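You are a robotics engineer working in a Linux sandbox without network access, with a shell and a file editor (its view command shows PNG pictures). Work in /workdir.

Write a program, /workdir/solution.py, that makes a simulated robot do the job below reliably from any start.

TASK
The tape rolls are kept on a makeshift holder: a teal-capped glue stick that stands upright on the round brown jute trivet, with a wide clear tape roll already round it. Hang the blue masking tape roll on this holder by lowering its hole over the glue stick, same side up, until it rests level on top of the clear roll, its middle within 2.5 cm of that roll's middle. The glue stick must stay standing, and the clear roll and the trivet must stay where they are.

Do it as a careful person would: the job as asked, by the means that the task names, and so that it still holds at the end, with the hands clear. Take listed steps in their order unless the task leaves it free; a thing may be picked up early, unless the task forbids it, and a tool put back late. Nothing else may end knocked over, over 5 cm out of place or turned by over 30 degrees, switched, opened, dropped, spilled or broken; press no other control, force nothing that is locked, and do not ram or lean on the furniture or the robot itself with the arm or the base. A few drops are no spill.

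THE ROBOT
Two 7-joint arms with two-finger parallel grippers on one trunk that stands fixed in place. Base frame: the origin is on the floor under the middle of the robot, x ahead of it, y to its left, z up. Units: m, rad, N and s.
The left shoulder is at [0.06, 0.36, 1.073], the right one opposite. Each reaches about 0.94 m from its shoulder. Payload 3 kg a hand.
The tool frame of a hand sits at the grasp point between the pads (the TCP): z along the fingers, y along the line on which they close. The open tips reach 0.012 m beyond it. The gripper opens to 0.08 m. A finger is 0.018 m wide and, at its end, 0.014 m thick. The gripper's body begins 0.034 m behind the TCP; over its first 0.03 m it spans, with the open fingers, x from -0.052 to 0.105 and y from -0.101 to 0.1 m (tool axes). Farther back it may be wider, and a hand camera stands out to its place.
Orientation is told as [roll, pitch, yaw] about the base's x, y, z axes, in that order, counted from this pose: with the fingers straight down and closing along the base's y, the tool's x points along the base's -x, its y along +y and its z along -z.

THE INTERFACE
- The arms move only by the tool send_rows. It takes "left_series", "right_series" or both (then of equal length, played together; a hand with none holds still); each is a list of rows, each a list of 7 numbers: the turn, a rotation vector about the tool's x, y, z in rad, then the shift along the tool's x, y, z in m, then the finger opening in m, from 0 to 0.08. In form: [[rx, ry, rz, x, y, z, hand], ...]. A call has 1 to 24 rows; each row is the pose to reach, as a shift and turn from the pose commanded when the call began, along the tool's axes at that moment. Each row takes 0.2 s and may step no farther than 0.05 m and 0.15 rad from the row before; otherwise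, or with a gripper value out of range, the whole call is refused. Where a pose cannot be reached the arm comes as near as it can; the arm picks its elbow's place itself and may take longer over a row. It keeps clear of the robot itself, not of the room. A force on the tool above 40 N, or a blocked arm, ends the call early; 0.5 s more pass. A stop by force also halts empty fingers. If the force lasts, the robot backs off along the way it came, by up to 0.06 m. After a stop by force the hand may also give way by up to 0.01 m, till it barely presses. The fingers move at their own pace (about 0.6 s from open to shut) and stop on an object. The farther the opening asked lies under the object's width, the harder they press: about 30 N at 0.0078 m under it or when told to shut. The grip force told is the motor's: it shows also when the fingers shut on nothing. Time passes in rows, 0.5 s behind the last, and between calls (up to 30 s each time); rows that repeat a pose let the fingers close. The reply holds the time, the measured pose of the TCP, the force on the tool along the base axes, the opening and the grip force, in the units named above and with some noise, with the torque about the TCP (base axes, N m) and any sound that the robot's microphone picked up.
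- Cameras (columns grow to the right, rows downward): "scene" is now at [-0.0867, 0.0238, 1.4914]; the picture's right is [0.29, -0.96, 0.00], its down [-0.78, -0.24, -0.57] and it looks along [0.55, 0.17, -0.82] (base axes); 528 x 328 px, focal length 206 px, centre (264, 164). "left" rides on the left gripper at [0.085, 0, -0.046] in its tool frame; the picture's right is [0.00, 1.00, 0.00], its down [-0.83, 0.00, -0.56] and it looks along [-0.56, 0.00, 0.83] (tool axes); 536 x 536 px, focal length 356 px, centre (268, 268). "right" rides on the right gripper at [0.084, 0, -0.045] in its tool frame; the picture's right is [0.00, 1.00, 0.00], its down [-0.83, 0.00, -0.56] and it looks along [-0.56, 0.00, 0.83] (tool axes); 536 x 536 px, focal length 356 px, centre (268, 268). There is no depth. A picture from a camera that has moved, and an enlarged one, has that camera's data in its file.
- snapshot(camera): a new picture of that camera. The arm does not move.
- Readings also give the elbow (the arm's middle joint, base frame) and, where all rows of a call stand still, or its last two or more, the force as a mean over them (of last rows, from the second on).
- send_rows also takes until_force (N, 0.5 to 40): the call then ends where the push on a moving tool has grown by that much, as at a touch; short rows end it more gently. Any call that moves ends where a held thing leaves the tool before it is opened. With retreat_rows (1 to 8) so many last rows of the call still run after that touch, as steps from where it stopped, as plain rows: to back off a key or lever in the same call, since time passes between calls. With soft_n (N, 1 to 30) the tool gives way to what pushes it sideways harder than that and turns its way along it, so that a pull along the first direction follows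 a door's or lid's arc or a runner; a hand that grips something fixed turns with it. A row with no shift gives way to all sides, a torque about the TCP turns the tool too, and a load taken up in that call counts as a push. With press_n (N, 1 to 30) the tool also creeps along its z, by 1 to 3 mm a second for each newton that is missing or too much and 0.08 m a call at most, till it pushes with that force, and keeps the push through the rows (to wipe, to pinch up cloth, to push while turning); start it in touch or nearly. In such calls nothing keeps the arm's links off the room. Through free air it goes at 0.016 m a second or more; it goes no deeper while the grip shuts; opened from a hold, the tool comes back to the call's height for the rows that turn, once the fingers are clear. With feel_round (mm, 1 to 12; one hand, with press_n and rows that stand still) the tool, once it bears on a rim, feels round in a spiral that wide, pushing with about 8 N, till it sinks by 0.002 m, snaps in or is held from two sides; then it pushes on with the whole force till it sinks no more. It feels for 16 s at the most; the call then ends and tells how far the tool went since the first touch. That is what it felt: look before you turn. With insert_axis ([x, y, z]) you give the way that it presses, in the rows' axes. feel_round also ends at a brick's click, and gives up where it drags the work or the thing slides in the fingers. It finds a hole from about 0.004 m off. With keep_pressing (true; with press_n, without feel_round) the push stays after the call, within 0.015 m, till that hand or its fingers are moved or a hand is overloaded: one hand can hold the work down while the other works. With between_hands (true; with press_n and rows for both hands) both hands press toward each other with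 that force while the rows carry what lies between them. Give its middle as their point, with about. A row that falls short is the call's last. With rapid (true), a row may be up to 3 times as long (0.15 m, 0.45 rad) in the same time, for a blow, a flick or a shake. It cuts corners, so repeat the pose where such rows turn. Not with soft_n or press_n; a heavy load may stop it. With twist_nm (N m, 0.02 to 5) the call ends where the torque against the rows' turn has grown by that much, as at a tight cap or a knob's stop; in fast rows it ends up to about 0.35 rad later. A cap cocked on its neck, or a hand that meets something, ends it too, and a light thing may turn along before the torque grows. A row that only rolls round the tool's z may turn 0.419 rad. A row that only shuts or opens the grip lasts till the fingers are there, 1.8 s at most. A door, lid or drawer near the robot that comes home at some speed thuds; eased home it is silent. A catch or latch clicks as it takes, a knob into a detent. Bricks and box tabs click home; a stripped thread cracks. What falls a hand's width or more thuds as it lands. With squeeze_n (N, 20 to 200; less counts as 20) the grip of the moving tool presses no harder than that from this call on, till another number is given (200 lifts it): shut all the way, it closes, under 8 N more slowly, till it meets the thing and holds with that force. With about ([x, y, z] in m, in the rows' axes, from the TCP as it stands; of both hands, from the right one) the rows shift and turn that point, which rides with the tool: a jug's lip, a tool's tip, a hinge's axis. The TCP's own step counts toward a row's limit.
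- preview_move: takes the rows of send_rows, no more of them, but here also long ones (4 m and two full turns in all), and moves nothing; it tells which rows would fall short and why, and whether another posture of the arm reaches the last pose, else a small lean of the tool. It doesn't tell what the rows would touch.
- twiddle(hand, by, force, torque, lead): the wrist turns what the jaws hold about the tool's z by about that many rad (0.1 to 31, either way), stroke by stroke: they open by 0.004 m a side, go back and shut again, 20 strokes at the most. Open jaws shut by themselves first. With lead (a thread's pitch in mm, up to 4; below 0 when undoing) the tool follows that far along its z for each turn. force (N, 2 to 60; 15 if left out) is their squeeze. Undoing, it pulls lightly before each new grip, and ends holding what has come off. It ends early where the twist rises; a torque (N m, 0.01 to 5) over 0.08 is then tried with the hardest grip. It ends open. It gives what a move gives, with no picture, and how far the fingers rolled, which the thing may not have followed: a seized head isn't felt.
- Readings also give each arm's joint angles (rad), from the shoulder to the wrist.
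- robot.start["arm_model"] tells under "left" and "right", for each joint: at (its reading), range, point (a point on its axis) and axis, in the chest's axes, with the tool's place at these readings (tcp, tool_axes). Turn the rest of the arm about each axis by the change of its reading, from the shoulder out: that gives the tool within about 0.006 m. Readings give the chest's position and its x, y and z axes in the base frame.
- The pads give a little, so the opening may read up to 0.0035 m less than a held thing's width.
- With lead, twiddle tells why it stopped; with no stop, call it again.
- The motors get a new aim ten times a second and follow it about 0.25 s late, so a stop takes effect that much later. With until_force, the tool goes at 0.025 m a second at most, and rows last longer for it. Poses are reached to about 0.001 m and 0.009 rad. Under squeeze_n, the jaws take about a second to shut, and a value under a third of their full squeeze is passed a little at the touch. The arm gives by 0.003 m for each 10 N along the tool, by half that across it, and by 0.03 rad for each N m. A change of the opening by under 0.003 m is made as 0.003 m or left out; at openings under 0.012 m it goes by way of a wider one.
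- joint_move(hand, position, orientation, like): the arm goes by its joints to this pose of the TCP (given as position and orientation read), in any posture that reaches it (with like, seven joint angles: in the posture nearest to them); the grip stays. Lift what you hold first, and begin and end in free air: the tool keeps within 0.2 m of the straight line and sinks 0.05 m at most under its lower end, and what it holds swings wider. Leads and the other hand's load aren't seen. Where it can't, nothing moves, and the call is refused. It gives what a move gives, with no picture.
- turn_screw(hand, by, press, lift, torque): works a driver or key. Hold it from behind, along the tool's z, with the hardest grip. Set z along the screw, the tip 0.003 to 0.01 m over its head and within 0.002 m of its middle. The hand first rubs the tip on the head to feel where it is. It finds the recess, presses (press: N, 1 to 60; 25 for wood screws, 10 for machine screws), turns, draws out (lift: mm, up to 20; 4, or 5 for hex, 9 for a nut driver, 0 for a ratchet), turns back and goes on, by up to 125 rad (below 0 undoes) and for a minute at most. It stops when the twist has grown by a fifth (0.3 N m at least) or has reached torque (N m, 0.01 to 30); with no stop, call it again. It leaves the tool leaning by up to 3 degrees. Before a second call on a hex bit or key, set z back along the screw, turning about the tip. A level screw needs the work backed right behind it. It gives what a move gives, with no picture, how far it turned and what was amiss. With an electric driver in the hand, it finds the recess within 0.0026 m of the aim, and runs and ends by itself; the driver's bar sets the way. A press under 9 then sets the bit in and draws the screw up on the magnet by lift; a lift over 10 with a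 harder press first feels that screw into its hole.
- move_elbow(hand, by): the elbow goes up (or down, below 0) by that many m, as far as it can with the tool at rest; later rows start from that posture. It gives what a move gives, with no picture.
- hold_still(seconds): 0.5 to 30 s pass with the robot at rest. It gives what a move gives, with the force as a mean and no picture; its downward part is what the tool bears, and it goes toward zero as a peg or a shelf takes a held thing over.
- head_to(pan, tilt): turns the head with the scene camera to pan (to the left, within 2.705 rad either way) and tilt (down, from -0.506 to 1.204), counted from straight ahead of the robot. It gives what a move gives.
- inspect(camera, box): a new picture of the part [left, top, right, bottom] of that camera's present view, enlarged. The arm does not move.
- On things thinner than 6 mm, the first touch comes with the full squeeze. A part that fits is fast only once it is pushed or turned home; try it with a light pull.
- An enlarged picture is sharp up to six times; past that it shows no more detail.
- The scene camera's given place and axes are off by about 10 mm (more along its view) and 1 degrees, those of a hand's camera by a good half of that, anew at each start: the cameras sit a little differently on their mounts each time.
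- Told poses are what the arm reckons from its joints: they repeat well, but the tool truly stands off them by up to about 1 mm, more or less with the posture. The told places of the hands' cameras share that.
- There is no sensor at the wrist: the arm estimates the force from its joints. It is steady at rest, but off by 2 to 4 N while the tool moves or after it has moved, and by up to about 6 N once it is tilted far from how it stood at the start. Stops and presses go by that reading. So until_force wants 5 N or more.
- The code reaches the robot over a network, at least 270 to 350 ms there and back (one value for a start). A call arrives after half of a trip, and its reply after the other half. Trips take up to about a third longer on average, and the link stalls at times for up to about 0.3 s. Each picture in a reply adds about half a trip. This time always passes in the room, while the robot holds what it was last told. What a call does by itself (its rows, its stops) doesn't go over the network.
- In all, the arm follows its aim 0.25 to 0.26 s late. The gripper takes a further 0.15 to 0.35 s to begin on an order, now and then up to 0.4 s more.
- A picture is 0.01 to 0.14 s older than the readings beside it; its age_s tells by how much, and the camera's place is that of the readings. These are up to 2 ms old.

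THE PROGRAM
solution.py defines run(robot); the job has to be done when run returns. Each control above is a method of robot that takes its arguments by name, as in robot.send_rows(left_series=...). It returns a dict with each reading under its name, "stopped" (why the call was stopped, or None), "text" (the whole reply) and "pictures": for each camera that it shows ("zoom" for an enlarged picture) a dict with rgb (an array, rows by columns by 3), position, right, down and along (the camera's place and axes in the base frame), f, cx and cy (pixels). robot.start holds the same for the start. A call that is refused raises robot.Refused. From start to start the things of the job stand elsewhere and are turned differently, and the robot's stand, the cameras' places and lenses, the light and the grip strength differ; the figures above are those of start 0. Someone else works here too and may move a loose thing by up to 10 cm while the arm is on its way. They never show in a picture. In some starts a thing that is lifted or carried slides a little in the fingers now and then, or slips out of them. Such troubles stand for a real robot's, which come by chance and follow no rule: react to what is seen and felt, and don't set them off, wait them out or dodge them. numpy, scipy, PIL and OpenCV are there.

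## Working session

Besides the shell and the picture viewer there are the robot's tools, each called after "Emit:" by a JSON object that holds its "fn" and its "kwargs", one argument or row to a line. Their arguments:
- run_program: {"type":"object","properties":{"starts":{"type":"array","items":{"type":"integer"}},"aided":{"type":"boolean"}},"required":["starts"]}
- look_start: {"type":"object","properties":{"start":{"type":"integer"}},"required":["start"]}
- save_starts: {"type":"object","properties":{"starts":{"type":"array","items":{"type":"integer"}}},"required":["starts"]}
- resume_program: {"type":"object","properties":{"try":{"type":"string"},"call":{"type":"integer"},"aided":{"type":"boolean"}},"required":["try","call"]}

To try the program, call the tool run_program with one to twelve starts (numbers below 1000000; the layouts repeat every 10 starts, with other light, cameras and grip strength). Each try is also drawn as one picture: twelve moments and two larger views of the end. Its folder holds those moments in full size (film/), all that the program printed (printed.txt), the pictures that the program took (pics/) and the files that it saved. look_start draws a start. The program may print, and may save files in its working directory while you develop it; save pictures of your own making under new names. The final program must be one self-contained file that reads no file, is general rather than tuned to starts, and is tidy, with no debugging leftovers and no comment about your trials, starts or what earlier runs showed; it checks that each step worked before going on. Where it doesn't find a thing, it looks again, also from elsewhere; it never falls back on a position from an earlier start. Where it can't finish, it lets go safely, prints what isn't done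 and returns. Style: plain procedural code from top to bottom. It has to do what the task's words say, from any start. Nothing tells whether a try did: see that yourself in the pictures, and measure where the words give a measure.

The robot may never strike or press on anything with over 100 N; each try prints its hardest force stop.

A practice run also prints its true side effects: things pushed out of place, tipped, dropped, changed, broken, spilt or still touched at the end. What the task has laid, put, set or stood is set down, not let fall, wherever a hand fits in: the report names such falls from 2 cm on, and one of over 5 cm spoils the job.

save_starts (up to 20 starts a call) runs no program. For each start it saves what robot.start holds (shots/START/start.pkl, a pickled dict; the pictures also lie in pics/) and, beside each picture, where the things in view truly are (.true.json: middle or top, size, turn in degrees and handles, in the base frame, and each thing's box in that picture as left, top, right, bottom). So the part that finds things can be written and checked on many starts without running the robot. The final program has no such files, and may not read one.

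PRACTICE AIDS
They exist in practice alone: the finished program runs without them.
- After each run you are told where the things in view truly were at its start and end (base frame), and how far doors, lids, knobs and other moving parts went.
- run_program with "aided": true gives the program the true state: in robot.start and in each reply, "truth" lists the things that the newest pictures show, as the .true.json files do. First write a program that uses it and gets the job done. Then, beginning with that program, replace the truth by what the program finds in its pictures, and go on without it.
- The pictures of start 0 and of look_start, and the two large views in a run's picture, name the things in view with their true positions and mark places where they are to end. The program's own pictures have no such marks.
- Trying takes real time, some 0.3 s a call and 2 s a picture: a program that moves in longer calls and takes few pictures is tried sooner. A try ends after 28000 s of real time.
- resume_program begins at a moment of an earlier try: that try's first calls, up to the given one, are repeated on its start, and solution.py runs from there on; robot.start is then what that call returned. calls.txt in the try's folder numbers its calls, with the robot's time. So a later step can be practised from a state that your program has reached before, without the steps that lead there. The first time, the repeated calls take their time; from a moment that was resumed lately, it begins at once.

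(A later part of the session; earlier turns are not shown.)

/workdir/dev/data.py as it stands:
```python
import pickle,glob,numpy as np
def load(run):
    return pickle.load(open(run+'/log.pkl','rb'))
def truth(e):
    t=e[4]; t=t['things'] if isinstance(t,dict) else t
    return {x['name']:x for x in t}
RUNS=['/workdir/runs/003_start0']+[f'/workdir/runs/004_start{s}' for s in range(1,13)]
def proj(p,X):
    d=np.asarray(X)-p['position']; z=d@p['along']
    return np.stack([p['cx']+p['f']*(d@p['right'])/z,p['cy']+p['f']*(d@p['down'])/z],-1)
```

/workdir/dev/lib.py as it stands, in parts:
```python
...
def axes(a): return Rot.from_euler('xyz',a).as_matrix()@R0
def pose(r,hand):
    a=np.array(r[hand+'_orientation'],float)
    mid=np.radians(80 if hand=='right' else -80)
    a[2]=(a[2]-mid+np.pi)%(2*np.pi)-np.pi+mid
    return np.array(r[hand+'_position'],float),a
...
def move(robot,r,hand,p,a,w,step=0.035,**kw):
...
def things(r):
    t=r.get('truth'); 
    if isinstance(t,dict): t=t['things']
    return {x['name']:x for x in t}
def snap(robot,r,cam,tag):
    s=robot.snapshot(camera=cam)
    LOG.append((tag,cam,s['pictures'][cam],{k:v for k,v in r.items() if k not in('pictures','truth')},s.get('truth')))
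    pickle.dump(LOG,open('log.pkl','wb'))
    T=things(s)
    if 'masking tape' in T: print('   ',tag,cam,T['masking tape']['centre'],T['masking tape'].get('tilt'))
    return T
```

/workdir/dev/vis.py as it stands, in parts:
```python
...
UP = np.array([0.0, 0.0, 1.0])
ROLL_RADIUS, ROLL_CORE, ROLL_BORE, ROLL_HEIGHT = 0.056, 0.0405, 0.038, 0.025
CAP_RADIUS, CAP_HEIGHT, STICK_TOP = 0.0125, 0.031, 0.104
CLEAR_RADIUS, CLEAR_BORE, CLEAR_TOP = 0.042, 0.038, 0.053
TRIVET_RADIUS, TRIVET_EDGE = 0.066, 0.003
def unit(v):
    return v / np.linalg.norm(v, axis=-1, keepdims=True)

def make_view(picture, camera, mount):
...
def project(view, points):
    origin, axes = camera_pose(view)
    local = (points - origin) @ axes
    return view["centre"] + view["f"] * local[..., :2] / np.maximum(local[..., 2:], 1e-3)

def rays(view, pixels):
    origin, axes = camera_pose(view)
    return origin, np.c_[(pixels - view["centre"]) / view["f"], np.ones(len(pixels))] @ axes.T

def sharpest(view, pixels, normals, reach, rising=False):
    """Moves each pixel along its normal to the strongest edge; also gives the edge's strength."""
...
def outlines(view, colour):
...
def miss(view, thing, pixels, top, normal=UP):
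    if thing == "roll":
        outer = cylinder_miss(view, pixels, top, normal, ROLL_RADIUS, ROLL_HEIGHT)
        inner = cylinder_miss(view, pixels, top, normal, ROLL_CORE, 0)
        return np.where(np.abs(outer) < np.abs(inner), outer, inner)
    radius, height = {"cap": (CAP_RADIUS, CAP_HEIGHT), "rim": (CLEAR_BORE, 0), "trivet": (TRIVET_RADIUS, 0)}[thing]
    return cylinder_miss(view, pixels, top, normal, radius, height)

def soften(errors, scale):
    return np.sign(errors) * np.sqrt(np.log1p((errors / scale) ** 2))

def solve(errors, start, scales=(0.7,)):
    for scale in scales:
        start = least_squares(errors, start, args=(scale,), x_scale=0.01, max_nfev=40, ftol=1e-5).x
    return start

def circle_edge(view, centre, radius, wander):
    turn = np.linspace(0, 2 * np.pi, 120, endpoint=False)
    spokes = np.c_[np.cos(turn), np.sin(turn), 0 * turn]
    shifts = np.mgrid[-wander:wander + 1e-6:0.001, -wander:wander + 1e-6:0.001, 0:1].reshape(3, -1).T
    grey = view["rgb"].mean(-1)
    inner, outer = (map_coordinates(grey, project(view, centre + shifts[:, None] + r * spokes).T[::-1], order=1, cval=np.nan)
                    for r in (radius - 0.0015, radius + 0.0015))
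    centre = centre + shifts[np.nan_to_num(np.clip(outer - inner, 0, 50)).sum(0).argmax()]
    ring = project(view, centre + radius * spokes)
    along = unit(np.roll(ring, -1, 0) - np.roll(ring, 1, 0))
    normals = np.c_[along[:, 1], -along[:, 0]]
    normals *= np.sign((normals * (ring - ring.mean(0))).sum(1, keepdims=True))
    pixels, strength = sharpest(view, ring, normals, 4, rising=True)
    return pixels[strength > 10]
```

```bash
cd /workdir/dev; sed -i 's/^ROLL_RADIUS, ROLL_CORE.*/ROLL_RADIUS, ROLL_CORE, ROLL_BORE, ROLL_HEIGHT = 0.056, 0.0412, 0.038, 0.025/; s/^CAP_RADIUS, CAP_HEIGHT.*/CAP_RADIUS, CAP_HEIGHT, STICK_TOP = 0.0123, 0.036, 0.104/; s/^CLEAR_RADIUS, CLEAR_BORE.*/CLEAR_RADIUS, CLEAR_BORE, CLEAR_TOP = 0.042, 0.0372, 0.053/; s/^TRIVET_RADIUS, TRIVET_EDGE.*/TRIVET_RADIUS, TRIVET_EDGE = 0.0663, 0.003/' vis.py
cat > t2.py <<'EOF'
from data import *; import vis; from vis import *
import sys,time
np.set_printoptions(linewidth=220,suppress=True)
for run in RUNS:
    L=load(run); obs=[]
    T=truth(L[1]); B=np.array(T['masking tape']['centre']); B[2]=.785; H=np.array(T['wide tape roll']['centre']); H[2]=.76
    tops={'roll':B,'cap':H+UP*STICK_TOP,'rim':H+UP*CLEAR_TOP,'trivet':H+UP*TRIVET_EDGE}
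    for k,e in enumerate(L[1:4]):
        v=make_view(e[2],e[1],np.zeros(6)); v['k']=k
        for th,col in(('roll','blue'),('cap','teal')):
            c=outlines(v,col); px=min(c,key=lambda p:np.linalg.norm(p.mean(0)-project(v,tops[th]))); obs.append((v,th,px))
        cap=solve(lambda x,s:soften(miss(v,'cap',px,x),s),tops['cap'],(5,.7))
        obs.append((v,'rim',circle_edge(v,cap-UP*(STICK_TOP-CLEAR_TOP),CLEAR_BORE,.012)))
        obs.append((v,'trivet',circle_edge(v,cap-UP*(STICK_TOP-TRIVET_EDGE),TRIVET_RADIUS,.012)))
    line=run[-7:]
    for mode in ('plain','f','k1','jit','jitrot'):
        def res(x):
            out=[]
            for v,th,px in obs:
                w=dict(v,mount=x[:6].copy())
                if mode=='f': w['f']=v['f']*(1+x[6])
                if mode=='k1':
                    q=(px-v['centre'])/v['f']; px=v['centre']+v['f']*q*(1+x[6]*(q**2).sum(1,keepdims=True))
                if mode=='jit' and v['k']<2: w['mount'][:3]+=x[6+3*v['k']:9+3*v['k']]
                if mode=='jitrot' and v['k']<2: w['mount'][3:]+=x[6+3*v['k']:9+3*v['k']]
                out.append(miss(w,th,px,tops[th]))
            return out
        n={'plain':0,'f':1,'k1':1,'jit':6,'jitrot':6}[mode]
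        x=solve(lambda x,s:soften(np.concatenate(res(x)),s),np.zeros(6+n),(8,2,.7))
        line+=' | %s %.2f %s'%(mode,np.median(np.abs(np.concatenate(res(x)))),np.round(x[6:]*1e3,1) if n else '')
    print(line)
EOF
python3 -W ignore t2.py
```

```text
_start0 | plain 0.37  | f 0.38 [14.9] | k1 0.36 [-7.1] | jit 0.22 [0.8 0.5 0.2 0.3 1.  0.1] | jitrot 0.22 [-1.5  2.4 -0.5 -3.1  0.9 -1. ]
_start1 | plain 0.68  | f 0.68 [1.] | k1 0.63 [34.] | jit 0.25 [-1.3  2.3  0.  -1.3  1.4 -0.6] | jitrot 0.27 [-7.2 -3.7  0.5 -4.2 -4.4 -2. ]
_start2 | plain 0.52  | f 0.53 [2.7] | k1 0.51 [-3.] | jit 0.33 [-0.7 -1.  -0.1  0.6 -1.2  0.1] | jitrot 0.31 [ 3.7 -1.8 -0.4  4.1  2.   1.8]
_start3 | plain 0.25  | f 0.26 [6.7] | k1 0.25 [-0.] | jit 0.20 [ 0.2  0.2 -0.1  0.1  0.7 -0.4] | jitrot 0.21 [-0.7  0.7  0.8 -1.9  0.1 -0.6]
_start4 | plain 0.36  | f 0.36 [4.1] | k1 0.36 [-0.] | jit 0.24 [-0.6 -0.6 -0.3  0.2 -0.8  0.1] | jitrot 0.23 [ 2.4 -1.5 -0.   2.8  0.9  0.6]
_start5 | plain 0.51  | f 0.52 [4.8] | k1 0.51 [4.4] | jit 0.24 [ 0.7  1.3  0.2 -0.8  0.8 -0.1] | jitrot 0.25 [-4.   1.6  0.6 -2.5 -2.6 -0.6]
_start6 | plain 0.36  | f 0.37 [7.6] | k1 0.35 [1.8] | jit 0.23 [ 0.9  0.7 -0.   0.2  0.6 -0.1] | jitrot 0.24 [-2.2  2.4  0.  -1.8  0.5  0.4]
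_start7 | plain 0.97  | f 0.96 [12.2] | k1 1.03 [-56.] | jit 0.28 [ 1.2 -3.  -0.8  2.5 -1.1  0.4] | jitrot 0.28 [10.2  3.6 -1.6  3.5  8.6  2.7]
_start8 | plain 0.49  | f 0.49 [11.5] | k1 0.49 [-4.7] | jit 0.25 [-0.6 -1.4 -0.2  0.2 -1.3  0. ] | jitrot 0.25 [ 4.8 -1.5 -1.   4.5  1.  -0.2]
_start9 | plain 0.24  | f 0.23 [7.1] | k1 0.24 [0.5] | jit 0.19 [ 0.1 -0.2  0.  -0.1  0.1 -0.2] | jitrot 0.19 [ 0.7  0.3 -0.1 -0.  -0.5 -0.1]
start10 | plain 0.79  | f 0.73 [15.7] | k1 0.78 [-3.] | jit 0.33 [ 1.3  1.9  0.8 -0.4  2.2  0.3] | jitrot 0.34 [-6.5  3.6  1.3 -7.1 -1.7 -1.5]
start11 | plain 0.62  | f 0.64 [21.2] | k1 0.60 [-23.] | jit 0.22 [ 0.9 -1.5 -0.5  1.3 -0.4 -0.1] | jitrot 0.23 [ 4.9  2.8 -1.   1.4  4.1  1. ]
start12 | plain 0.83  | f 0.84 [6.7] | k1 0.75 [-23.8] | jit 0.31 [-0.  -2.3 -0.5  1.7 -1.5 -0.2] | jitrot 0.29 [ 8.2  0.3 -0.2  5.1  5.8  2.8]
```

```bash
cd /workdir/dev; python3 -W ignore - <<'EOF'
from data import *; from vis import *
rows=[]
R0=np.diag([-1.,1,-1])
for run in (RUNS[3],RUNS[9],RUNS[2]):
    L=load(run); e=[e for e in L if e[0]=='end' and e[1]=='right'][0]; x=pickle.load(open(run+'/mount.pkl','rb'))
    v=make_view(e[2],'right',x[:6]); r=e[3]
    R=Rotation.from_euler('xyz',r['right_orientation']).as_matrix()@R0; p=np.array(r['right_position']); w=r['right_gripper_width']
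    im=cv2.resize(e[2]['rgb'],None,fx=3,fy=3,interpolation=cv2.INTER_CUBIC)
    im=(255*(im/255.)**0.7).astype(np.uint8)
    for s in(-1,1):
        C=np.array([[a,s*(w/2+b),c] for a in(-.009,.009) for b in(0,.0095) for c in(-.006,.012)])
        for u in project(v,p+C@R.T): cv2.circle(im,tuple(np.round((u+.5)*3).astype(int)),3,(255,0,0),-1)
    rows.append(im[1050:1500,:])
cv2.imwrite('/tmp/z.png',np.vstack(rows)[:,:,::-1])
EOF
```

```text
(no output)
```

View /tmp/z.png

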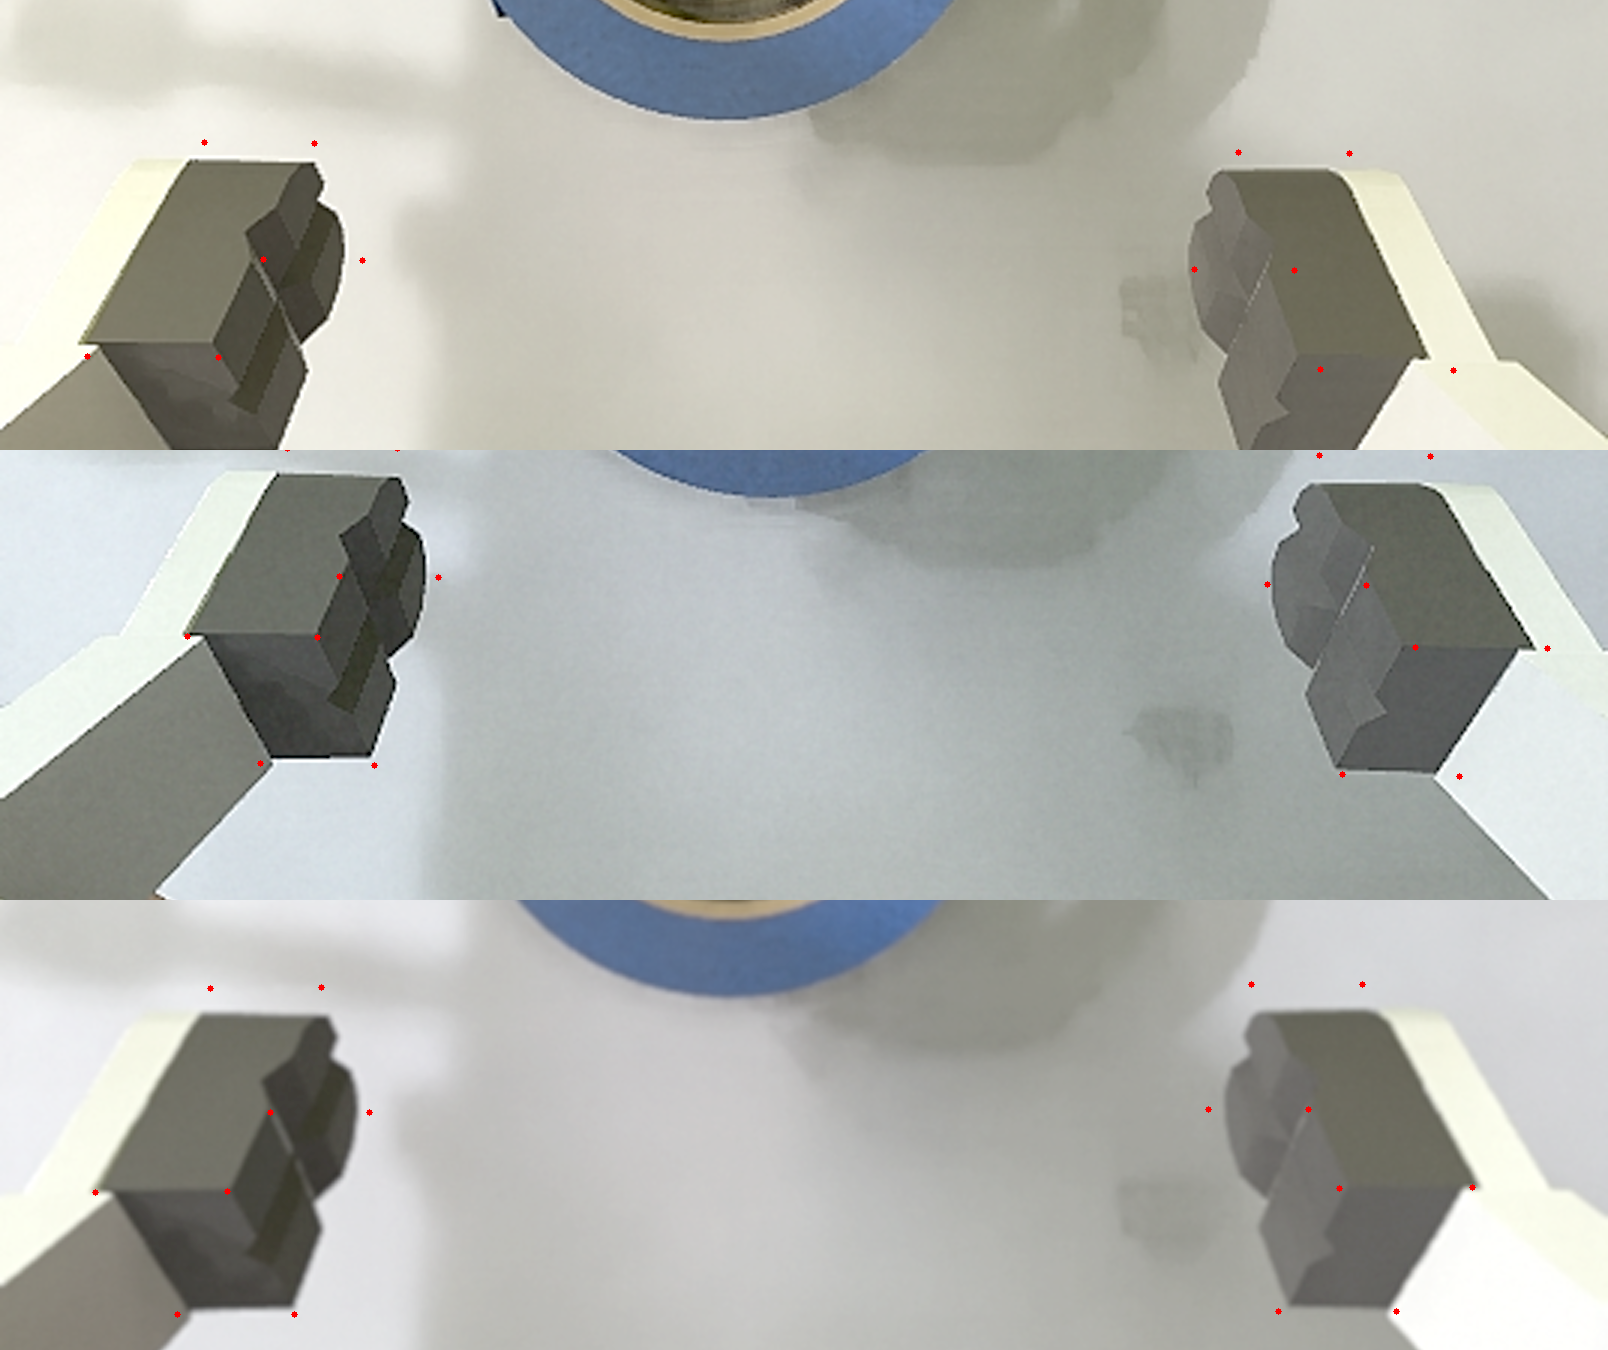

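```bash
cd /workdir/dev; python3 - <<'EOF'
s=open('vis.py').read()
s=s[:s.index('def circle_edge')]
s+='''def best_shift(view, points, normals, shifts):
    """The shift of a dark thing's edge points at which the picture turns brightest along their normals."""
    pixels = project(view, points + shifts[:, None])
    inner, outer = (map_coordinates(view["rgb"].mean(-1), (pixels + side * normals).T[::-1], order=1, cval=np.nan)
                    for side in (-2, 2))
    return shifts[np.nan_to_num(np.clip(outer - inner, -20, 40)).sum(0).argmax()]

def grid(step, *spans):
    return np.stack(np.meshgrid(*(np.arange(-s, s + 1e-6, step) for s in spans)), -1).reshape(-1, 3)

def circle_edge(view, centre, radius, wander=0.015):
    turn = np.linspace(0, 2 * np.pi, 120, endpoint=False)
    ring = centre + radius * np.c_[np.cos(turn), np.sin(turn), 0 * turn]
    pixels = project(view, ring)
    normals = unit(np.roll(pixels, -1, 0) - np.roll(pixels, 1, 0))[:, ::-1] * [-1, 1]
    ring = ring + best_shift(view, ring, normals, grid(0.001, wander, wander, 0))
    pixels, strength = sharpest(view, project(view, ring), normals, 4, rising=True)
    return pixels[strength > 10]

PAD = np.array([.0088, -.0057, .0088, .0088, .0120, .0063, 0.0, 0.0092])
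def pad_points(view, position, axes, opening, P=None):
    P = PAD if P is None else P
    profile = [(P[0], P[1]), (P[2], P[3]), (P[5], P[4])]
    points, normals = [], []
    for side in (-1, 1):
        corners = position + np.array([(s * x, side * (opening / 2 + y), z) for x, z in profile for s in (-1, 1)
                                       for y in P[6:8]]) @ axes.T
        hull = corners[cv2.convexHull(project(view, corners).astype(np.float32), returnPoints=False)[:, 0]]
        for a, b in zip(hull, np.roll(hull, -1, 0)):
            edge = project(view, b) - project(view, a)
            for share in (np.arange(int(np.linalg.norm(edge) / 3)) + 0.5) / max(1, int(np.linalg.norm(edge) / 3)):
                points.append(a + share * (b - a))
                normals.append(unit(edge)[::-1] * [1, -1])
    return np.array(points), np.array(normals)

def calibrate(view, position, axes, opening):
    mount = np.zeros(6)
    points, normals = pad_points(dict(view, mount=mount), position, axes, opening)
    shifts = grid(0.001, 0.013, 0.013, 0.013) * [1, 1, 2]
    mount[:3] = -best_shift(dict(view, mount=mount), points[::3], normals[::3], shifts @ view["axes"].T) @ view["axes"]
    for reach in (6, 3):
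        points, normals = pad_points(dict(view, mount=mount), position, axes, opening)
        pixels, strength = sharpest(view, project(dict(view, mount=mount), points), normals, reach, rising=True)
        def gaps(m):
            return ((project(dict(view, mount=m), points) - pixels) * normals).sum(1)[strength > 8]
        mount = solve(lambda m, scale: np.r_[soften(gaps(m), scale), m[3:5] / 0.001, m[5] / 0.006], mount, (2, 0.7))
    return mount, (np.abs(gaps(mount)) < 1).sum() / len(points)

def leaning(x):
    return unit(np.array([x[0], x[1], 1.0]))
'''
open('vis.py','w').write(s)
EOF
cat > t3.py <<'EOF'
from data import *; import vis; from vis import *
import time
np.set_printoptions(linewidth=220,suppress=True)
R0=np.diag([-1.,1,-1])
def tp(r,h): return np.array(r[h+'_position']),Rotation.from_euler('xyz',r[h+'_orientation']).as_matrix()@R0,r[h+'_gripper_width']
D=[]
for run in RUNS:
    L=load(run); x=pickle.load(open(run+'/mount.pkl','rb')); line=run[-7:]+' mv '+str(np.round(x[:3]*1e3,1))
    for e in L:
        if e[1]=='right' and e[0] in('v2','v3','end'):
            v=make_view(e[2],'right',None); t=time.process_time()
            m,q=calibrate(v,*tp(e[3],'right')); line+=' | %s %s %.2f'%(e[0],np.round(m[:3]*1e3,1),q)
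    print(line,np.round(np.degrees(m[3:]),2),'%.1fs'%(time.process_time()-t)); pickle.dump(m,open(run+'/pad.pkl','wb')); D.append(m[:3]-x[:3])
print(np.mean(D,0),np.std(D,0))
e=[e for e in L if e[0]=='end'][0]; v=make_view(e[2],'right',m); P,N=pad_points(v,*tp(e[3],'right'))
im=cv2.resize(e[2]['rgb'],None,fx=3,fy=3,interpolation=cv2.INTER_CUBIC)
for u,n in zip(project(v,P),N): cv2.line(im,tuple(np.round((u+.5)*3-.5).astype(int)),tuple(np.round((u+.5+2*n)*3-.5).astype(int)),(255,0,0),1)
cv2.imwrite('/tmp/z.png',im[1100:1550,:,::-1])
EOF
python3 -W ignore t3.py
```

```text
_start0 mv [  2.3  -1.2 -15.5] | v2 [  2.6   0.7 -16. ] 0.56 | v3 [  2.5  -0.6 -16.7] 0.63 | end [  3.1  -0.5 -15.9] 0.61 [0.   0.01 0.72] 0.2s
_start1 mv [-1.1  2.6 -3. ] | v2 [-3.8  3.2 -3.2] 0.58 | v3 [-3.7  4.5 -3.2] 0.62 | end [-3.3  4.3 -2.9] 0.62 [ 0.01 -0.01 -0.15] 0.3s
_start2 mv [2.2 3.  0.4] | v2 [2.1 2.  2.1] 0.54 | v3 [2.  2.3 2.5] 0.59 | end [1.6 2.6 1.9] 0.59 [ 0.01  0.01 -0.05] 0.4s
_start3 mv [ 3.5 -3.6  0.2] | v2 [ 3.  -2.8 -0.9] 0.60 | v3 [ 3.2 -3.2 -0.3] 0.61 | end [ 3.9 -3.2 -0.1] 0.63 [ 0.01 -0.01 -0.72] 0.3s
_start4 mv [ 0.2  2.2 -1.5] | v2 [-0.2  1.3  0. ] 0.60 | v3 [-1.3  2.3 -0.7] 0.61 | end [-1.3  2.5 -0.5] 0.61 [ 0.01 -0.01 -0.46] 0.3s
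_start5 mv [ -0.9  -9.2 -13.5] | v2 [  1.1  -5.4 -14.3] 0.61 | v3 [  1.8  -7.3 -14.3] 0.58 | end [  1.4  -6.9 -14.4] 0.62 [ 0.    0.01 -0.13] 0.3s
_start6 mv [ -4.2  -1.5 -12.7] | v2 [ -4.4  -0.4 -13.4] 0.58 | v3 [ -3.4  -1.  -14.2] 0.57 | end [ -3.8  -1.2 -12.5] 0.60 [ 0.    0.   -0.04] 0.4s
_start7 mv [-3.3 -2.8  0.8] | v2 [-0.2 -2.6  1.8] 0.54 | v3 [-1.  -1.5  1.7] 0.62 | end [-1.2 -1.8  1.6] 0.63 [-0.    0.01  0.28] 0.4s
_start8 mv [ 6.8 -2.3 -4.8] | v2 [ 6.7 -2.6 -2.5] 0.60 | v3 [ 5.7 -2.8 -4.4] 0.58 | end [ 5.4 -2.8 -3.3] 0.63 [ 0.    0.   -0.29] 0.4s
_start9 mv [-3.7  7.2  0.6] | v2 [-4.8  9.   0.3] 0.60 | v3 [-4.6  8.6 -0. ] 0.62 | end [-4.5  8.6  0.1] 0.62 [-0.   -0.01 -0.63] 0.4s
start10 mv [ 3.2 -2.7  9. ] | v2 [ 2.3 -0.5  7.7] 0.56 | v3 [ 2.9 -1.6  7.3] 0.66 | end [ 3.6 -1.9  7.8] 0.57 [ 0.01 -0.01 -0.42] 0.4s
start11 mv [-1.   0.4 -8.9] | v2 [-0.   1.2 -9.5] 0.60 | v3 [-0.4  1.6 -9.5] 0.61 | end [-0.5  1.5 -9.3] 0.61 [0.   0.01 0.47] 0.3s
start12 mv [-2.7  2.3  6.3] | v2 [-1.2  1.   6.9] 0.53 | v3 [-2.3  1.8  6.8] 0.59 | end [-1.9  1.7  6.5] 0.61 [-0.   -0.   -0.01] 0.2s
[0.00008197 0.00065225 0.0001089 ] [0.00128335 0.00082938 0.00082761]
```

View /tmp/z.png

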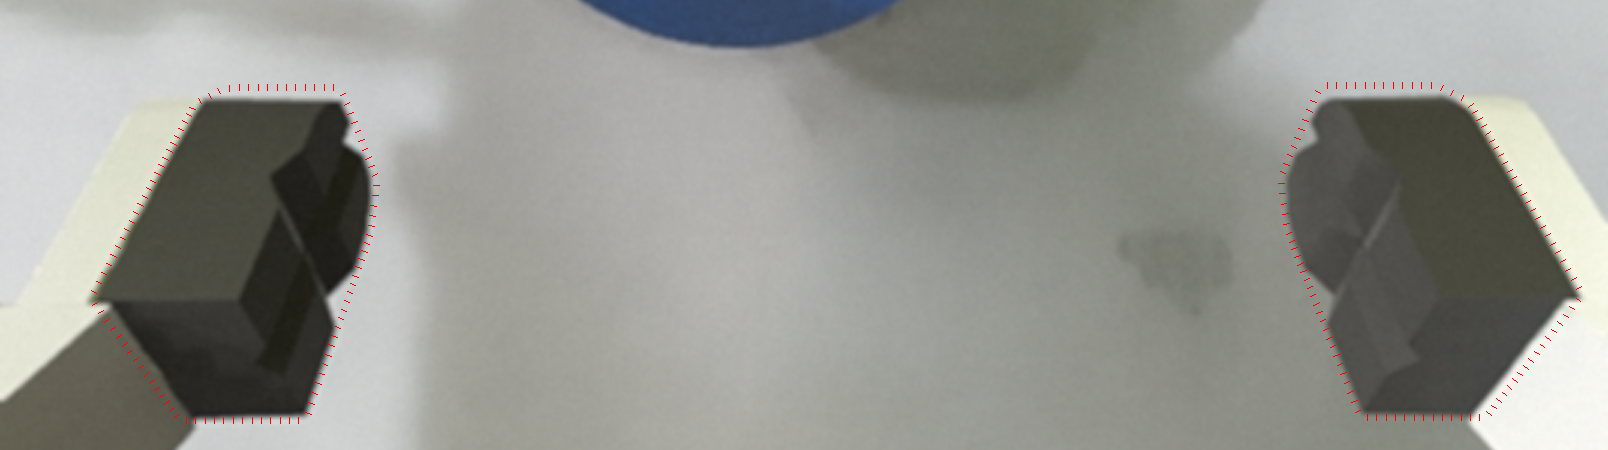

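```bash
cd /workdir/dev; cat > t4.py <<'EOF'
from data import *; import vis; from vis import *
np.set_printoptions(linewidth=220,suppress=True)
R0=np.diag([-1.,1,-1])
def rel(s):
    d=pickle.load(open(f'/workdir/shots/{s}/start.pkl','rb')); p=d['pictures']['right']; A=np.column_stack([p['right'],p['down'],p['along']])
    return A.T@(np.array(d['right_position'])-p['position']), A.T@Rotation.from_euler('xyz',d['right_orientation']).as_matrix()@R0
V=[]
for s,run in enumerate(RUNS):
    o,Q=rel(s)
    if s<3: print(o,Q.ravel().round(4))
    for e in load(run):
        if e[1]=='right' and e[0] in('v3','end'):
            v=make_view(e[2],'right',None); V.append((v,v['origin']+v['axes']@o,v['axes']@Q,e[3]['right_gripper_width'],pickle.load(open(run+'/mount.pkl','rb'))))
for P in ([.0088,-.0057,.0088,.0088,.012,.0063,0,.0092],[.0088,-.0057,.0088,.0078,.012,.0055,0,.0092],[.0088,-.0057,.0088,.0074,.012,.0048,0,.0092],[.0087,-.0058,.0087,.0076,.012,.0052,0,.009],[.0087,-.0058,.0087,.008,.012,.005,0,.0088],[.0087,-.006,.0087,.0075,.012,.005,0,.0094]):
    vis.PAD=np.array(P); R=[calibrate(*x[:4]) for x in V]; M=np.array([r[0][:3] for r in R]); D=M-np.array([x[4][:3] for x in V])
    print(P,'inl %.2f min %.2f'%(np.mean([r[1] for r in R]),np.min([r[1] for r in R])),'bias',(D.mean(0)*1e3).round(2),'repeat',(np.abs(M[::2]-M[1::2]).max(0)*1e3).round(2))
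EOF
python3 -W ignore t4.py
```

```text
[0.0005943  0.04446982 0.08488648] [-0.0002  1.     -0.0005 -0.827  -0.0004 -0.5622 -0.5622  0.0003  0.827 ]
[-0.00075018  0.04446403  0.08739791] [-0.0007  1.     -0.0007 -0.8271 -0.001  -0.562  -0.562   0.0001  0.8271]
[-0.00030437  0.04403051  0.08713792] [-0.0029  1.     -0.0011 -0.8264 -0.003  -0.5631 -0.5631 -0.0008  0.8264]
[0.0088, -0.0057, 0.0088, 0.0088, 0.012, 0.0063, 0, 0.0092] inl 0.61 min 0.58 bias [-0.02  0.66 -0.04] repeat [0.5  0.28 0.2 ]
[0.0088, -0.0057, 0.0088, 0.0078, 0.012, 0.0055, 0, 0.0092] inl 0.67 min 0.58 bias [ 0.01  0.67 -0.07] repeat [0.57 0.31 0.14]
[0.0088, -0.0057, 0.0088, 0.0074, 0.012, 0.0048, 0, 0.0092] inl 0.63 min 0.55 bias [ 0.06  0.83 -0.24] repeat [0.21 0.16 0.34]
[0.0087, -0.0058, 0.0087, 0.0076, 0.012, 0.0052, 0, 0.009] inl 0.62 min 0.50 bias [0.01 0.9  0.17] repeat [0.52 0.3  0.16]
[0.0087, -0.0058, 0.0087, 0.008, 0.012, 0.005, 0, 0.0088] inl 0.56 min 0.50 bias [-0.01  1.07  0.4 ] repeat [0.23 0.23 0.48]
[0.0087, -0.006, 0.0087, 0.0075, 0.012, 0.005, 0, 0.0094] inl 0.65 min 0.58 bias [ 0.05  0.75 -0.48] repeat [0.56 0.31 0.15]
```

```bash
cd /workdir/dev; sed -i 's/^PAD = .*/PAD = np.array([.0088, -.0057, .0088, .0078, .0120, .0055, 0.0, 0.0092])/' vis.py
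cat >> vis.py <<'EOF'

def first_guess(view, pixels, size):
    (u, v), radius = cv2.minEnclosingCircle(pixels.astype(np.float32))
    origin, ray = rays(view, np.array([[u, v]]))
    return origin + ray[0] * view["f"] * size / (2 * radius)

def fit_roll(view, pixels, start, scales):
    x = solve(lambda x, scale: np.r_[soften(miss(view, "roll", pixels, x[:3], leaning(x[3:])), scale), x[3:] / 0.2], start, scales)
    return x, np.abs(miss(view, "roll", pixels, x[:3], leaning(x[3:])))

def see_roll(view, guess=None):
    pieces = outlines(view, "blue")
    best = None
    for pixels in pieces:
        for top in ([] if guess is None else [guess]) + [first_guess(view, pixels, 2.1 * ROLL_RADIUS)]:
            x = solve(lambda x, scale: soften(miss(view, "roll", pixels, x), scale), top, (10, 3))
            x, errors = fit_roll(view, pixels, np.r_[x, 0, 0], (3, 0.7))
            share = np.mean(errors < 1.5)
            if best is None or share > best[1]: best = x, share
            if share > 0.6: break
        if share > 0.6: break
    if best is None: return None
    x, errors = fit_roll(view, np.vstack(pieces), best[0], (0.7,))
    return x[:3], leaning(x[3:]), best[1]

def see_holder(view):
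    for cap in outlines(view, "teal"):
        top = solve(lambda x, scale: soften(miss(view, "cap", cap, x), scale), first_guess(view, cap, 0.035), (5, 0.7))
        share = np.mean(np.abs(miss(view, "cap", cap, top)) < 1.5)
        if share < 0.5: continue
        x = np.r_[top[:2], top[:2], top[:2], top[2] - STICK_TOP]
        for _ in range(2):
            parts = [("cap", cap, STICK_TOP),
                     ("rim", circle_edge(view, np.r_[x[2:4], x[6] + CLEAR_TOP], CLEAR_BORE), CLEAR_TOP),
                     ("trivet", circle_edge(view, np.r_[x[4:6], x[6] + TRIVET_EDGE], TRIVET_RADIUS), TRIVET_EDGE)]
            def gaps(x):
                return [miss(view, name, pixels, np.r_[x[2 * i:2 * i + 2], x[6] + z]) for i, (name, pixels, z) in enumerate(parts)]
            x = solve(lambda x, scale: soften(np.concatenate(gaps(x)), scale), x, (3, 0.7))
        return x, share, [int((np.abs(g) < 1).sum()) for g in gaps(x)]
EOF
cat > t5.py <<'EOF'
from data import *; import vis; from vis import *
import collections,time
np.set_printoptions(linewidth=220,suppress=True,precision=2)
R0=np.diag([-1.,1,-1])
def rel(s,h):
    d=pickle.load(open(f'/workdir/shots/{s}/start.pkl','rb')); p=d['pictures'][h]; A=np.column_stack([p['right'],p['down'],p['along']])
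    return A.T@(np.array(d[h+'_position'])-p['position']), A.T@Rotation.from_euler('xyz',d[h+'_orientation']).as_matrix()@R0
E=collections.defaultdict(list); t0=time.time()
for s,run in enumerate(RUNS):
    L=load(run); M={}
    for h,tag in(('right','v3'),('left','obs')):
        o,Q=rel(s,h); e=[e for e in L if e[0]==tag][0]; v=make_view(e[2],h,None)
        M[h],q=calibrate(v,v['origin']+v['axes']@o,v['axes']@Q,e[3][h+'_gripper_width']); E['cal',h].append([q])
    for e in L:
        v=make_view(e[2],e[1],M[e[1]]); T=truth(e)
        if 'masking tape' in T:
            c=np.array(T['masking tape']['centre'])+[0,0,.0125]
            r=see_roll(v,c+[.004,.004,.004] if e[0] in('pre','down','shut','lift','hover','low','touch') and e[1]=='right' else None)
            if r is None or r[2]<0.55: print('roll fail',s,e[0],e[1],r)
            else: E['roll',e[1],e[0]].append(np.r_[(r[0]-c)*1e3,np.degrees(r[1][:2]),r[2]])
        if e[0] in('obs','v1','v3','hover','end'):
            H=np.array(truth(L[1])['wide tape roll']['centre'])[:2]; r=see_holder(v)
            if r is None: print('holder fail',s,e[0],e[1])
            else: E['holder',e[1],e[0]].append(np.r_[(r[0]-np.r_[H,H,H,.76])*1e3,r[1],r[2]])
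for k in sorted(E):
    a=np.array(E[k]); print(k,len(a),'mean',a.mean(0),'sd',a.std(0),'minq',a[:,(7 if k[0]=='holder' else -1):].min(0))
print(time.time()-t0)
EOF
python3 -W ignore t5.py
```

```text
holder fail 9 hover right
('cal', 'left') 13 mean [0.64] sd [0.04] minq [0.58]
('cal', 'right') 13 mean [0.66] sd [0.03] minq [0.58]
('holder', 'left', 'end') 13 mean [ 1.23 -4.24 -1.22  9.77  0.5  -1.14 -1.58  0.99 84.69 40.62 74.77] sd [1.9  2.84 4.28 2.08 1.82 1.88 1.8  0.01 4.14 3.89 5.25] minq [ 0.96 79.   32.   69.  ]
('holder', 'left', 'hover') 13 mean [-1.75  4.   -0.83  1.44 -0.59  1.82  0.92  1.   97.77 85.85 87.15] sd [1.78 1.9  1.8  1.62 1.79 1.43 1.88 0.   3.26 9.51 2.38] minq [ 0.99 90.   67.   82.  ]
('holder', 'left', 'obs') 13 mean [-1.68  4.53 -1.05  2.32 -0.71  2.34  1.29  0.98 96.46 93.23 86.46] sd [1.56 2.26 1.83 1.81 1.75 1.58 2.03 0.02 6.33 9.61 2.85] minq [ 0.94 88.   73.   79.  ]
('holder', 'right', 'end') 13 mean [ -0.49  -0.65   0.76  -0.35   9.95   6.33   3.77   0.77 103.23  51.15  22.92] sd [1.14 0.62 1.84 1.02 5.64 7.24 2.8  0.02 6.33 5.74 4.39] minq [ 0.74 96.   42.   12.  ]
('holder', 'right', 'hover') 12 mean [  0.    -0.06  -0.39   0.35   3.54  -0.04  -0.28   0.59 135.42  55.75  28.42] sd [ 1.11  0.81  1.23  0.97  3.07  2.22  0.85  0.04 12.99  6.56 10.86] minq [  0.5 110.   42.   19. ]
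('holder', 'right', 'v1') 13 mean [ -0.71  -0.25   0.52   0.38   0.07   0.23   0.13   0.95 125.54  94.    87.85] sd [1.31 0.84 1.44 0.88 1.44 1.06 0.77 0.04 7.93 4.26 1.66] minq [  0.87 117.    86.    85.  ]
('holder', 'right', 'v3') 13 mean [ -0.41  -0.96   0.32  -0.09   0.5   -0.17   0.45   0.92 139.54 103.38  88.54] sd [ 1.45  0.87  1.56  0.92  1.8   1.09  1.82  0.05 10.57  1.    5.62] minq [  0.84 121.   102.    76.  ]
('roll', 'left', 'end') 13 mean [ 0.16 -1.23 -0.19 -0.05 -0.3   0.97] sd [1.73 1.65 1.72 0.24 0.27 0.02] minq [0.93]
('roll', 'left', 'hover') 13 mean [  0.55  -1.93 -11.39   4.06 -12.51   0.82] sd [1.9  1.41 1.85 0.48 0.6  0.04] minq [0.75]
('roll', 'left', 'lift') 17 mean [ -1.32   9.86 -22.51   2.92  -3.67   0.83] sd [ 29.31 156.69  45.19   5.4    6.08   0.07] minq [0.71]
('roll', 'left', 'low') 13 mean [ 0.06 -0.63 -0.59 -0.25  0.06  0.89] sd [1.69 1.76 1.78 0.31 0.57 0.02] minq [0.84]
('roll', 'left', 'obs') 13 mean [  16.87 -101.65  -48.14    6.35   -3.97    0.84] sd [ 41.52 155.62  66.5    6.88   5.86   0.14] minq [0.64]
('roll', 'left', 'open') 13 mean [ 0.1  -1.08 -0.2  -0.04 -0.5   0.92] sd [1.69 1.83 1.8  0.29 0.32 0.02] minq [0.89]
('roll', 'left', 'touch') 13 mean [-0.   -0.85 -0.77 -0.07 -0.72  0.91] sd [1.68 1.75 2.08 0.3  0.53 0.03] minq [0.86]
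('roll', 'right', 'down') 17 mean [-0.12 -0.03  0.95 -0.05  0.27  0.96] sd [1.18 0.84 1.03 1.01 0.56 0.05] minq [0.84]
('roll', 'right', 'end') 13 mean [ 0.   -0.18  0.42 -0.01 -0.01  1.  ] sd [1.31 0.85 0.87 0.42 0.47 0.  ] minq [0.99]
('roll', 'right', 'hover') 13 mean [-0.41 -0.01  0.18 -0.26  0.44  0.82] sd [1.18 0.83 1.3  1.07 0.94 0.09] minq [0.68]
('roll', 'right', 'lift') 17 mean [-0.08  0.16  0.13 -0.46  0.23  0.92] sd [1.34 0.88 1.1  0.73 0.67 0.04] minq [0.83]
('roll', 'right', 'lost') 4 mean [ 0.45  1.01  0.32  0.07 -0.14  0.98] sd [1.71 0.38 0.67 0.42 0.34 0.01] minq [0.96]
('roll', 'right', 'low') 13 mean [-0.45  0.04  0.09 -0.33  0.48  0.81] sd [1.17 0.95 1.22 1.01 0.77 0.09] minq [0.65]
('roll', 'right', 'over') 19 mean [ 0.05 -0.01  0.67 -0.07  0.19  0.94] sd [1.39 0.84 0.76 0.52 0.42 0.02] minq [0.92]
('roll', 'right', 'pre') 19 mean [-0.11 -0.04  0.54 -0.11 -0.06  0.84] sd [1.29 0.77 0.95 0.46 0.45 0.1 ] minq [0.63]
('roll', 'right', 'shut') 17 mean [-0.03 -0.07 -0.1  -0.14  0.26  0.91] sd [1.19 0.95 0.97 0.92 0.51 0.05] minq [0.79]
('roll', 'right', 'touch') 13 mean [-0.48 -0.15 -0.2  -0.4   0.25  0.83] sd [1.37 0.94 1.19 1.14 0.75 0.08] minq [0.71]
('roll', 'right', 'v1') 13 mean [ 0.31 -0.08  0.12  0.03  0.01  0.99] sd [1.35 1.27 0.77 0.36 0.18 0.01] minq [0.96]
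('roll', 'right', 'v2') 13 mean [ 0.1  -0.17  0.25 -0.31 -0.54  0.97] sd [1.24 1.7  0.66 0.51 0.75 0.03] minq [0.9]
('roll', 'right', 'v3') 13 mean [ 0.19 -0.23  0.81 -0.05  0.11  0.97] sd [1.55 0.92 0.73 0.35 0.49 0.02] minq [0.93]
37.221598386764526
```

```bash
cd /workdir/dev; cat > t6.py <<'EOF'
from data import *; from vis import *
np.set_printoptions(linewidth=220,suppress=True,precision=1)
for s,run in enumerate(RUNS):
    L=load(run); m=pickle.load(open(run+'/pad.pkl','rb')); line=str(s)
    for e in L:
        if e[1]=='right' and e[0] in('shut','lift','hover','low') and e[3]['right_gripper_width']>.01:
            v=make_view(e[2],'right',m); c=np.array(truth(e)['masking tape']['centre'])+[0,0,.0125]
            c,n,q=see_roll(v,c); cl=(c-v['origin'])@v['axes']; nl=n@v['axes']
            if e[0]=='shut': c0,n0=cl,nl
            else: line+=' | %s %s %s'%(e[0],(cl-c0)*1e3,np.degrees(nl-n0)[:2])
    print(line)
EOF
python3 -W ignore t6.py
cd /workdir; cat dev/lib.py | sed "s/^    print('move'.*/    pass/; s/^    if extra: .*/    pass/; s/^    if 'masking tape' in T: .*/    pass/" > solution.py; cat >> solution.py <<'EOF'
LEAN=np.radians(45); SH=np.array([.06,-.36,0])
def work(c,d=-8):
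    az=np.arctan2(*(c-SH)[1::-1])+np.radians(d)
    return np.array([0,LEAN,az+np.pi]),np.array([np.cos(az),np.sin(az),0]),np.array([np.sin(az),-np.cos(az),0])
def run(robot):
    r=robot.start; T=things(r); out=open('out.txt','w')
    B=np.array(T['masking tape']['centre']); H=np.array(T['wide tape roll']['centre']); H[2]=0.76; B[2]=0.785
    r=move(robot,r,'left',[0.48,0.42,1.08],[0,0,0],0.08)
    r=move(robot,r,'right',[.64,-.06,1.02],[0,LEAN,np.radians(200)],0.08); print(r['right_joint angles'],r['right_position'],r['right_orientation'],r['time'],file=out)
    for c,d in [((.6,-.2),-8),((.56,-.26),-8),((.6,.05),-8),((.93,-.15),-8),((1.0,-.15),-8),((.75,-.1),60),((.75,-.1),-60),((.75,-.1),-90),((.7,-.5),-8)]:
        c=np.r_[c,.78]; a,u,s=work(c,d); p0,a0=pose(r,'right'); Rc=axes(a0)
        rows=[[*map(float,Rot.from_matrix(Rc.T@axes(a)).as_rotvec()),*map(float,Rc.T@(c+.047*s+h*UP-p0)),.04] for h in(.13,0)]
        print(c,d,robot.preview_move(right_series=rows),file=out)
    for off in (7,10,12,14,16,4,2,0,-2):
        B=np.array(T['masking tape']['centre'])+[0,0,.0125]
        a,u,s=work(B); G=B+0.047*s-0.007*UP-0.003*axes(a)[:,2]
        if B[2]<.8:
            r=move(robot,r,'right',G+0.06*UP,a,0.036)
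            r=move(robot,r,'right',G,a,0.036,step=0.01)
            r=robot.send_rows(right_series=[[0,0,0,0,0,0,0.0]]*2)
            r=move(robot,r,'right',G+0.125*UP,a,0.0,step=0.02); home=(G,a)
        a,u,s=work(H); o=off*1e-3*(0.9*s-0.43*u)
        P=H+o+0.047*s+(0.078-0.007)*UP-0.003*axes(a)[:,2]
        r=move(robot,r,'right',P+0.072*UP,a,0.0,step=0.02)
        r=move(robot,r,'right',P+0.015*UP,a,0.0,step=0.01); T=snap(robot,r,'right','low')
        P=P+(H+o-np.array(T['masking tape']['centre']))*[1,1,0]
        r=move(robot,r,'right',P+0.012*UP,a,0.0,step=0.01)
        r=move(robot,r,'right',P-0.006*UP,a,0.0,step=0.003,until_force=5)
        w=r['right_gripper_width']+0.008
        r=robot.send_rows(right_series=[[0,0,0,0,0,0,w]]*2); r=robot.hold_still(seconds=1); T=snap(robot,r,'right','open')
        print(off,'roll',np.round(np.array(T['masking tape']['centre'])-H,3),T['masking tape']['tilt'],'cap',np.round(np.array(T['glue stick cap']['centre'])-H,3),T['glue stick cap']['tilt'],file=out,flush=True)
        r=robot.send_rows(right_series=[[0,0,0,0,0,0,0.0]]*2)
        p,a=pose(r,'right')
        r=move(robot,r,'right',p+0.072*UP,a,0,step=0.01); T=snap(robot,r,'right','up')
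EOF
```

```text
0 | lift [-0.1  0.2  0.2] [-0.1  0.2] | hover [-0.1  0.3  0.5] [-0.5  0.3] | low [-0.1  0.3  0.4] [-0.6  0.1]
1 | lift [-0.   0.2  0.4] [0.1 0.3] | hover [-0.1  0.3  0.3] [-0.2  0.1] | low [-0.1  0.3  0.3] [-0.2 -0. ]
2 | lift [-0.1  0.2  0.4] [0.1 0.3] | hover [-0.1  0.3  0.4] [-0.3  0.1] | low [-0.1  0.3  0.4] [-0.3  0. ]
3 | lift [-0.   0.1  0.1] [-0.1  0.1] | hover [-0.   0.1  0.1] [-0.1 -0. ] | low [-0.   0.1  0.1] [-0.2 -0.2]
4 | lift [-0.  -0.1  0.5] [ 0.1 -0. ] | hover [-0.  -0.1  0.6] [-0.3  0. ] | low [-0.  -0.1  0.5] [-0.3 -0.1]
5 | lift [-0.   0.1  0. ] [ 0.3 -0.2] | hover [-0.   0.1  0.2] [-0.   0.2] | low [-0.   0.1  0.1] [-0.   0.1]
6 | lift [-0.1  0.1  0.2] [0.3 0. ] | hover [-0.1  0.1 -0. ] [ 0.2 -0.7] | low [-0.1  0.3  0.2] [-0.  -0.1]
7 | lift [-0.  -0.   0.1] [0.2 0. ] | hover [-0.1 -0.   0. ] [ 0.2 -0.1] | low [-0.  -0.1  0.1] [ 0. -0.]
8 | lift [-0.1  0.4  1.7] [-1.6  1.9] | hover [-0.1  0.1 -0.1] [ 0.2 -0.1] | low [-0.1  0.2 -0.1] [ 0.2 -0.1]
9 | lift [-0.  0.  0.] [0.1 0. ] | hover [-0.   0.  -0.1] [ 0.1 -0.3] | low [-0.   0.1 -0.1] [ 0.  -0.2]
10 | lift [-0.1  0.2  0.7] [-0.   1.1] | hover [-0.1  0.1  0.5] [-0.3  0.3] | low [-0.   0.1  0.4] [-0.4  0.1]
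11 | lift [-0.1  0.4  0.5] [-0.3  0.1] | hover [-0.1  0.4  0.3] [-0.2 -0.2] | low [-0.1  0.4  0.3] [-0.3 -0.4]
12 | lift [-0.   0.1  0. ] [ 0.4 -0.1] | hover [-0.   0.1 -0.3] [ 0.6 -0.3] | low [-0.   0.2 -0.1] [ 0.4 -0.1]
```

Emit:
{"fn": "run_program", "kwargs": {
  "starts": [0],
  "aided": true
}}

```text
start 0: the program ran to its end; ended at 190 s after 123 calls; force stops 0; side effects: glue stick tipped; tape clear wide was pushed out of place; glue stick was pushed out of place; glue stick was to be left alone; picture: runs/005_start0/film.png
truly, at the start (base frame, m): masking tape middle [0.762, -0.107, 0.772], turned 154.0 degrees; wide tape roll middle [0.78, 0.1, 0.79], turned -90.0 degrees; glue stick cap middle [0.78, 0.1, 0.849], turned -90.0 degrees; glue stick middle [0.78, 0.1, 0.808], turned -90.0 degrees; round jute trivet middle [0.78, 0.1, 0.763], turned -90.0 degrees
truly, at the end (base frame, m): masking tape middle [0.78, 0.093, 0.807], turned 162.0 degrees; wide tape roll middle [0.754, 0.156, 0.79], turned -98.0 degrees; glue stick middle [0.754, 0.159, 0.802], turned -95.0 degrees; round jute trivet middle [0.78, 0.101, 0.763], turned -90.0 degrees; glue stick cap middle [0.738, 0.187, 0.826], turned -95.0 degrees; green turf mat middle [1.078, 0.013, 0.833], turned -90.0 degrees; stick house frame middle [1.095, 0.038, 0.915], turned -85.0 degrees; striped stick panel middle [1.095, 0.038, 0.93], turned -85.0 degrees; square stick pot middle [1.024, 0.238, 0.783], turned -133.0 degrees; skewer panel middle [1.097, 0.157, 0.84], turned -83.0 degrees; craft stick middle [1.06, -0.114, 0.842], turned -132.0 degrees; craft stick middle [1.085, -0.088, 0.838], turned -131.0 degrees; pen stand with a star middle [0.959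, 0.342, 0.802], turned -114.0 degrees; craft stick middle [1.1, -0.111, 0.839], turned -136.0 degrees; craft stick middle [1.1, -0.126, 0.838], turned -136.0 degrees; olive lattice basket middle [1.09, 0.345, 0.857], turned -122.0 degrees
```

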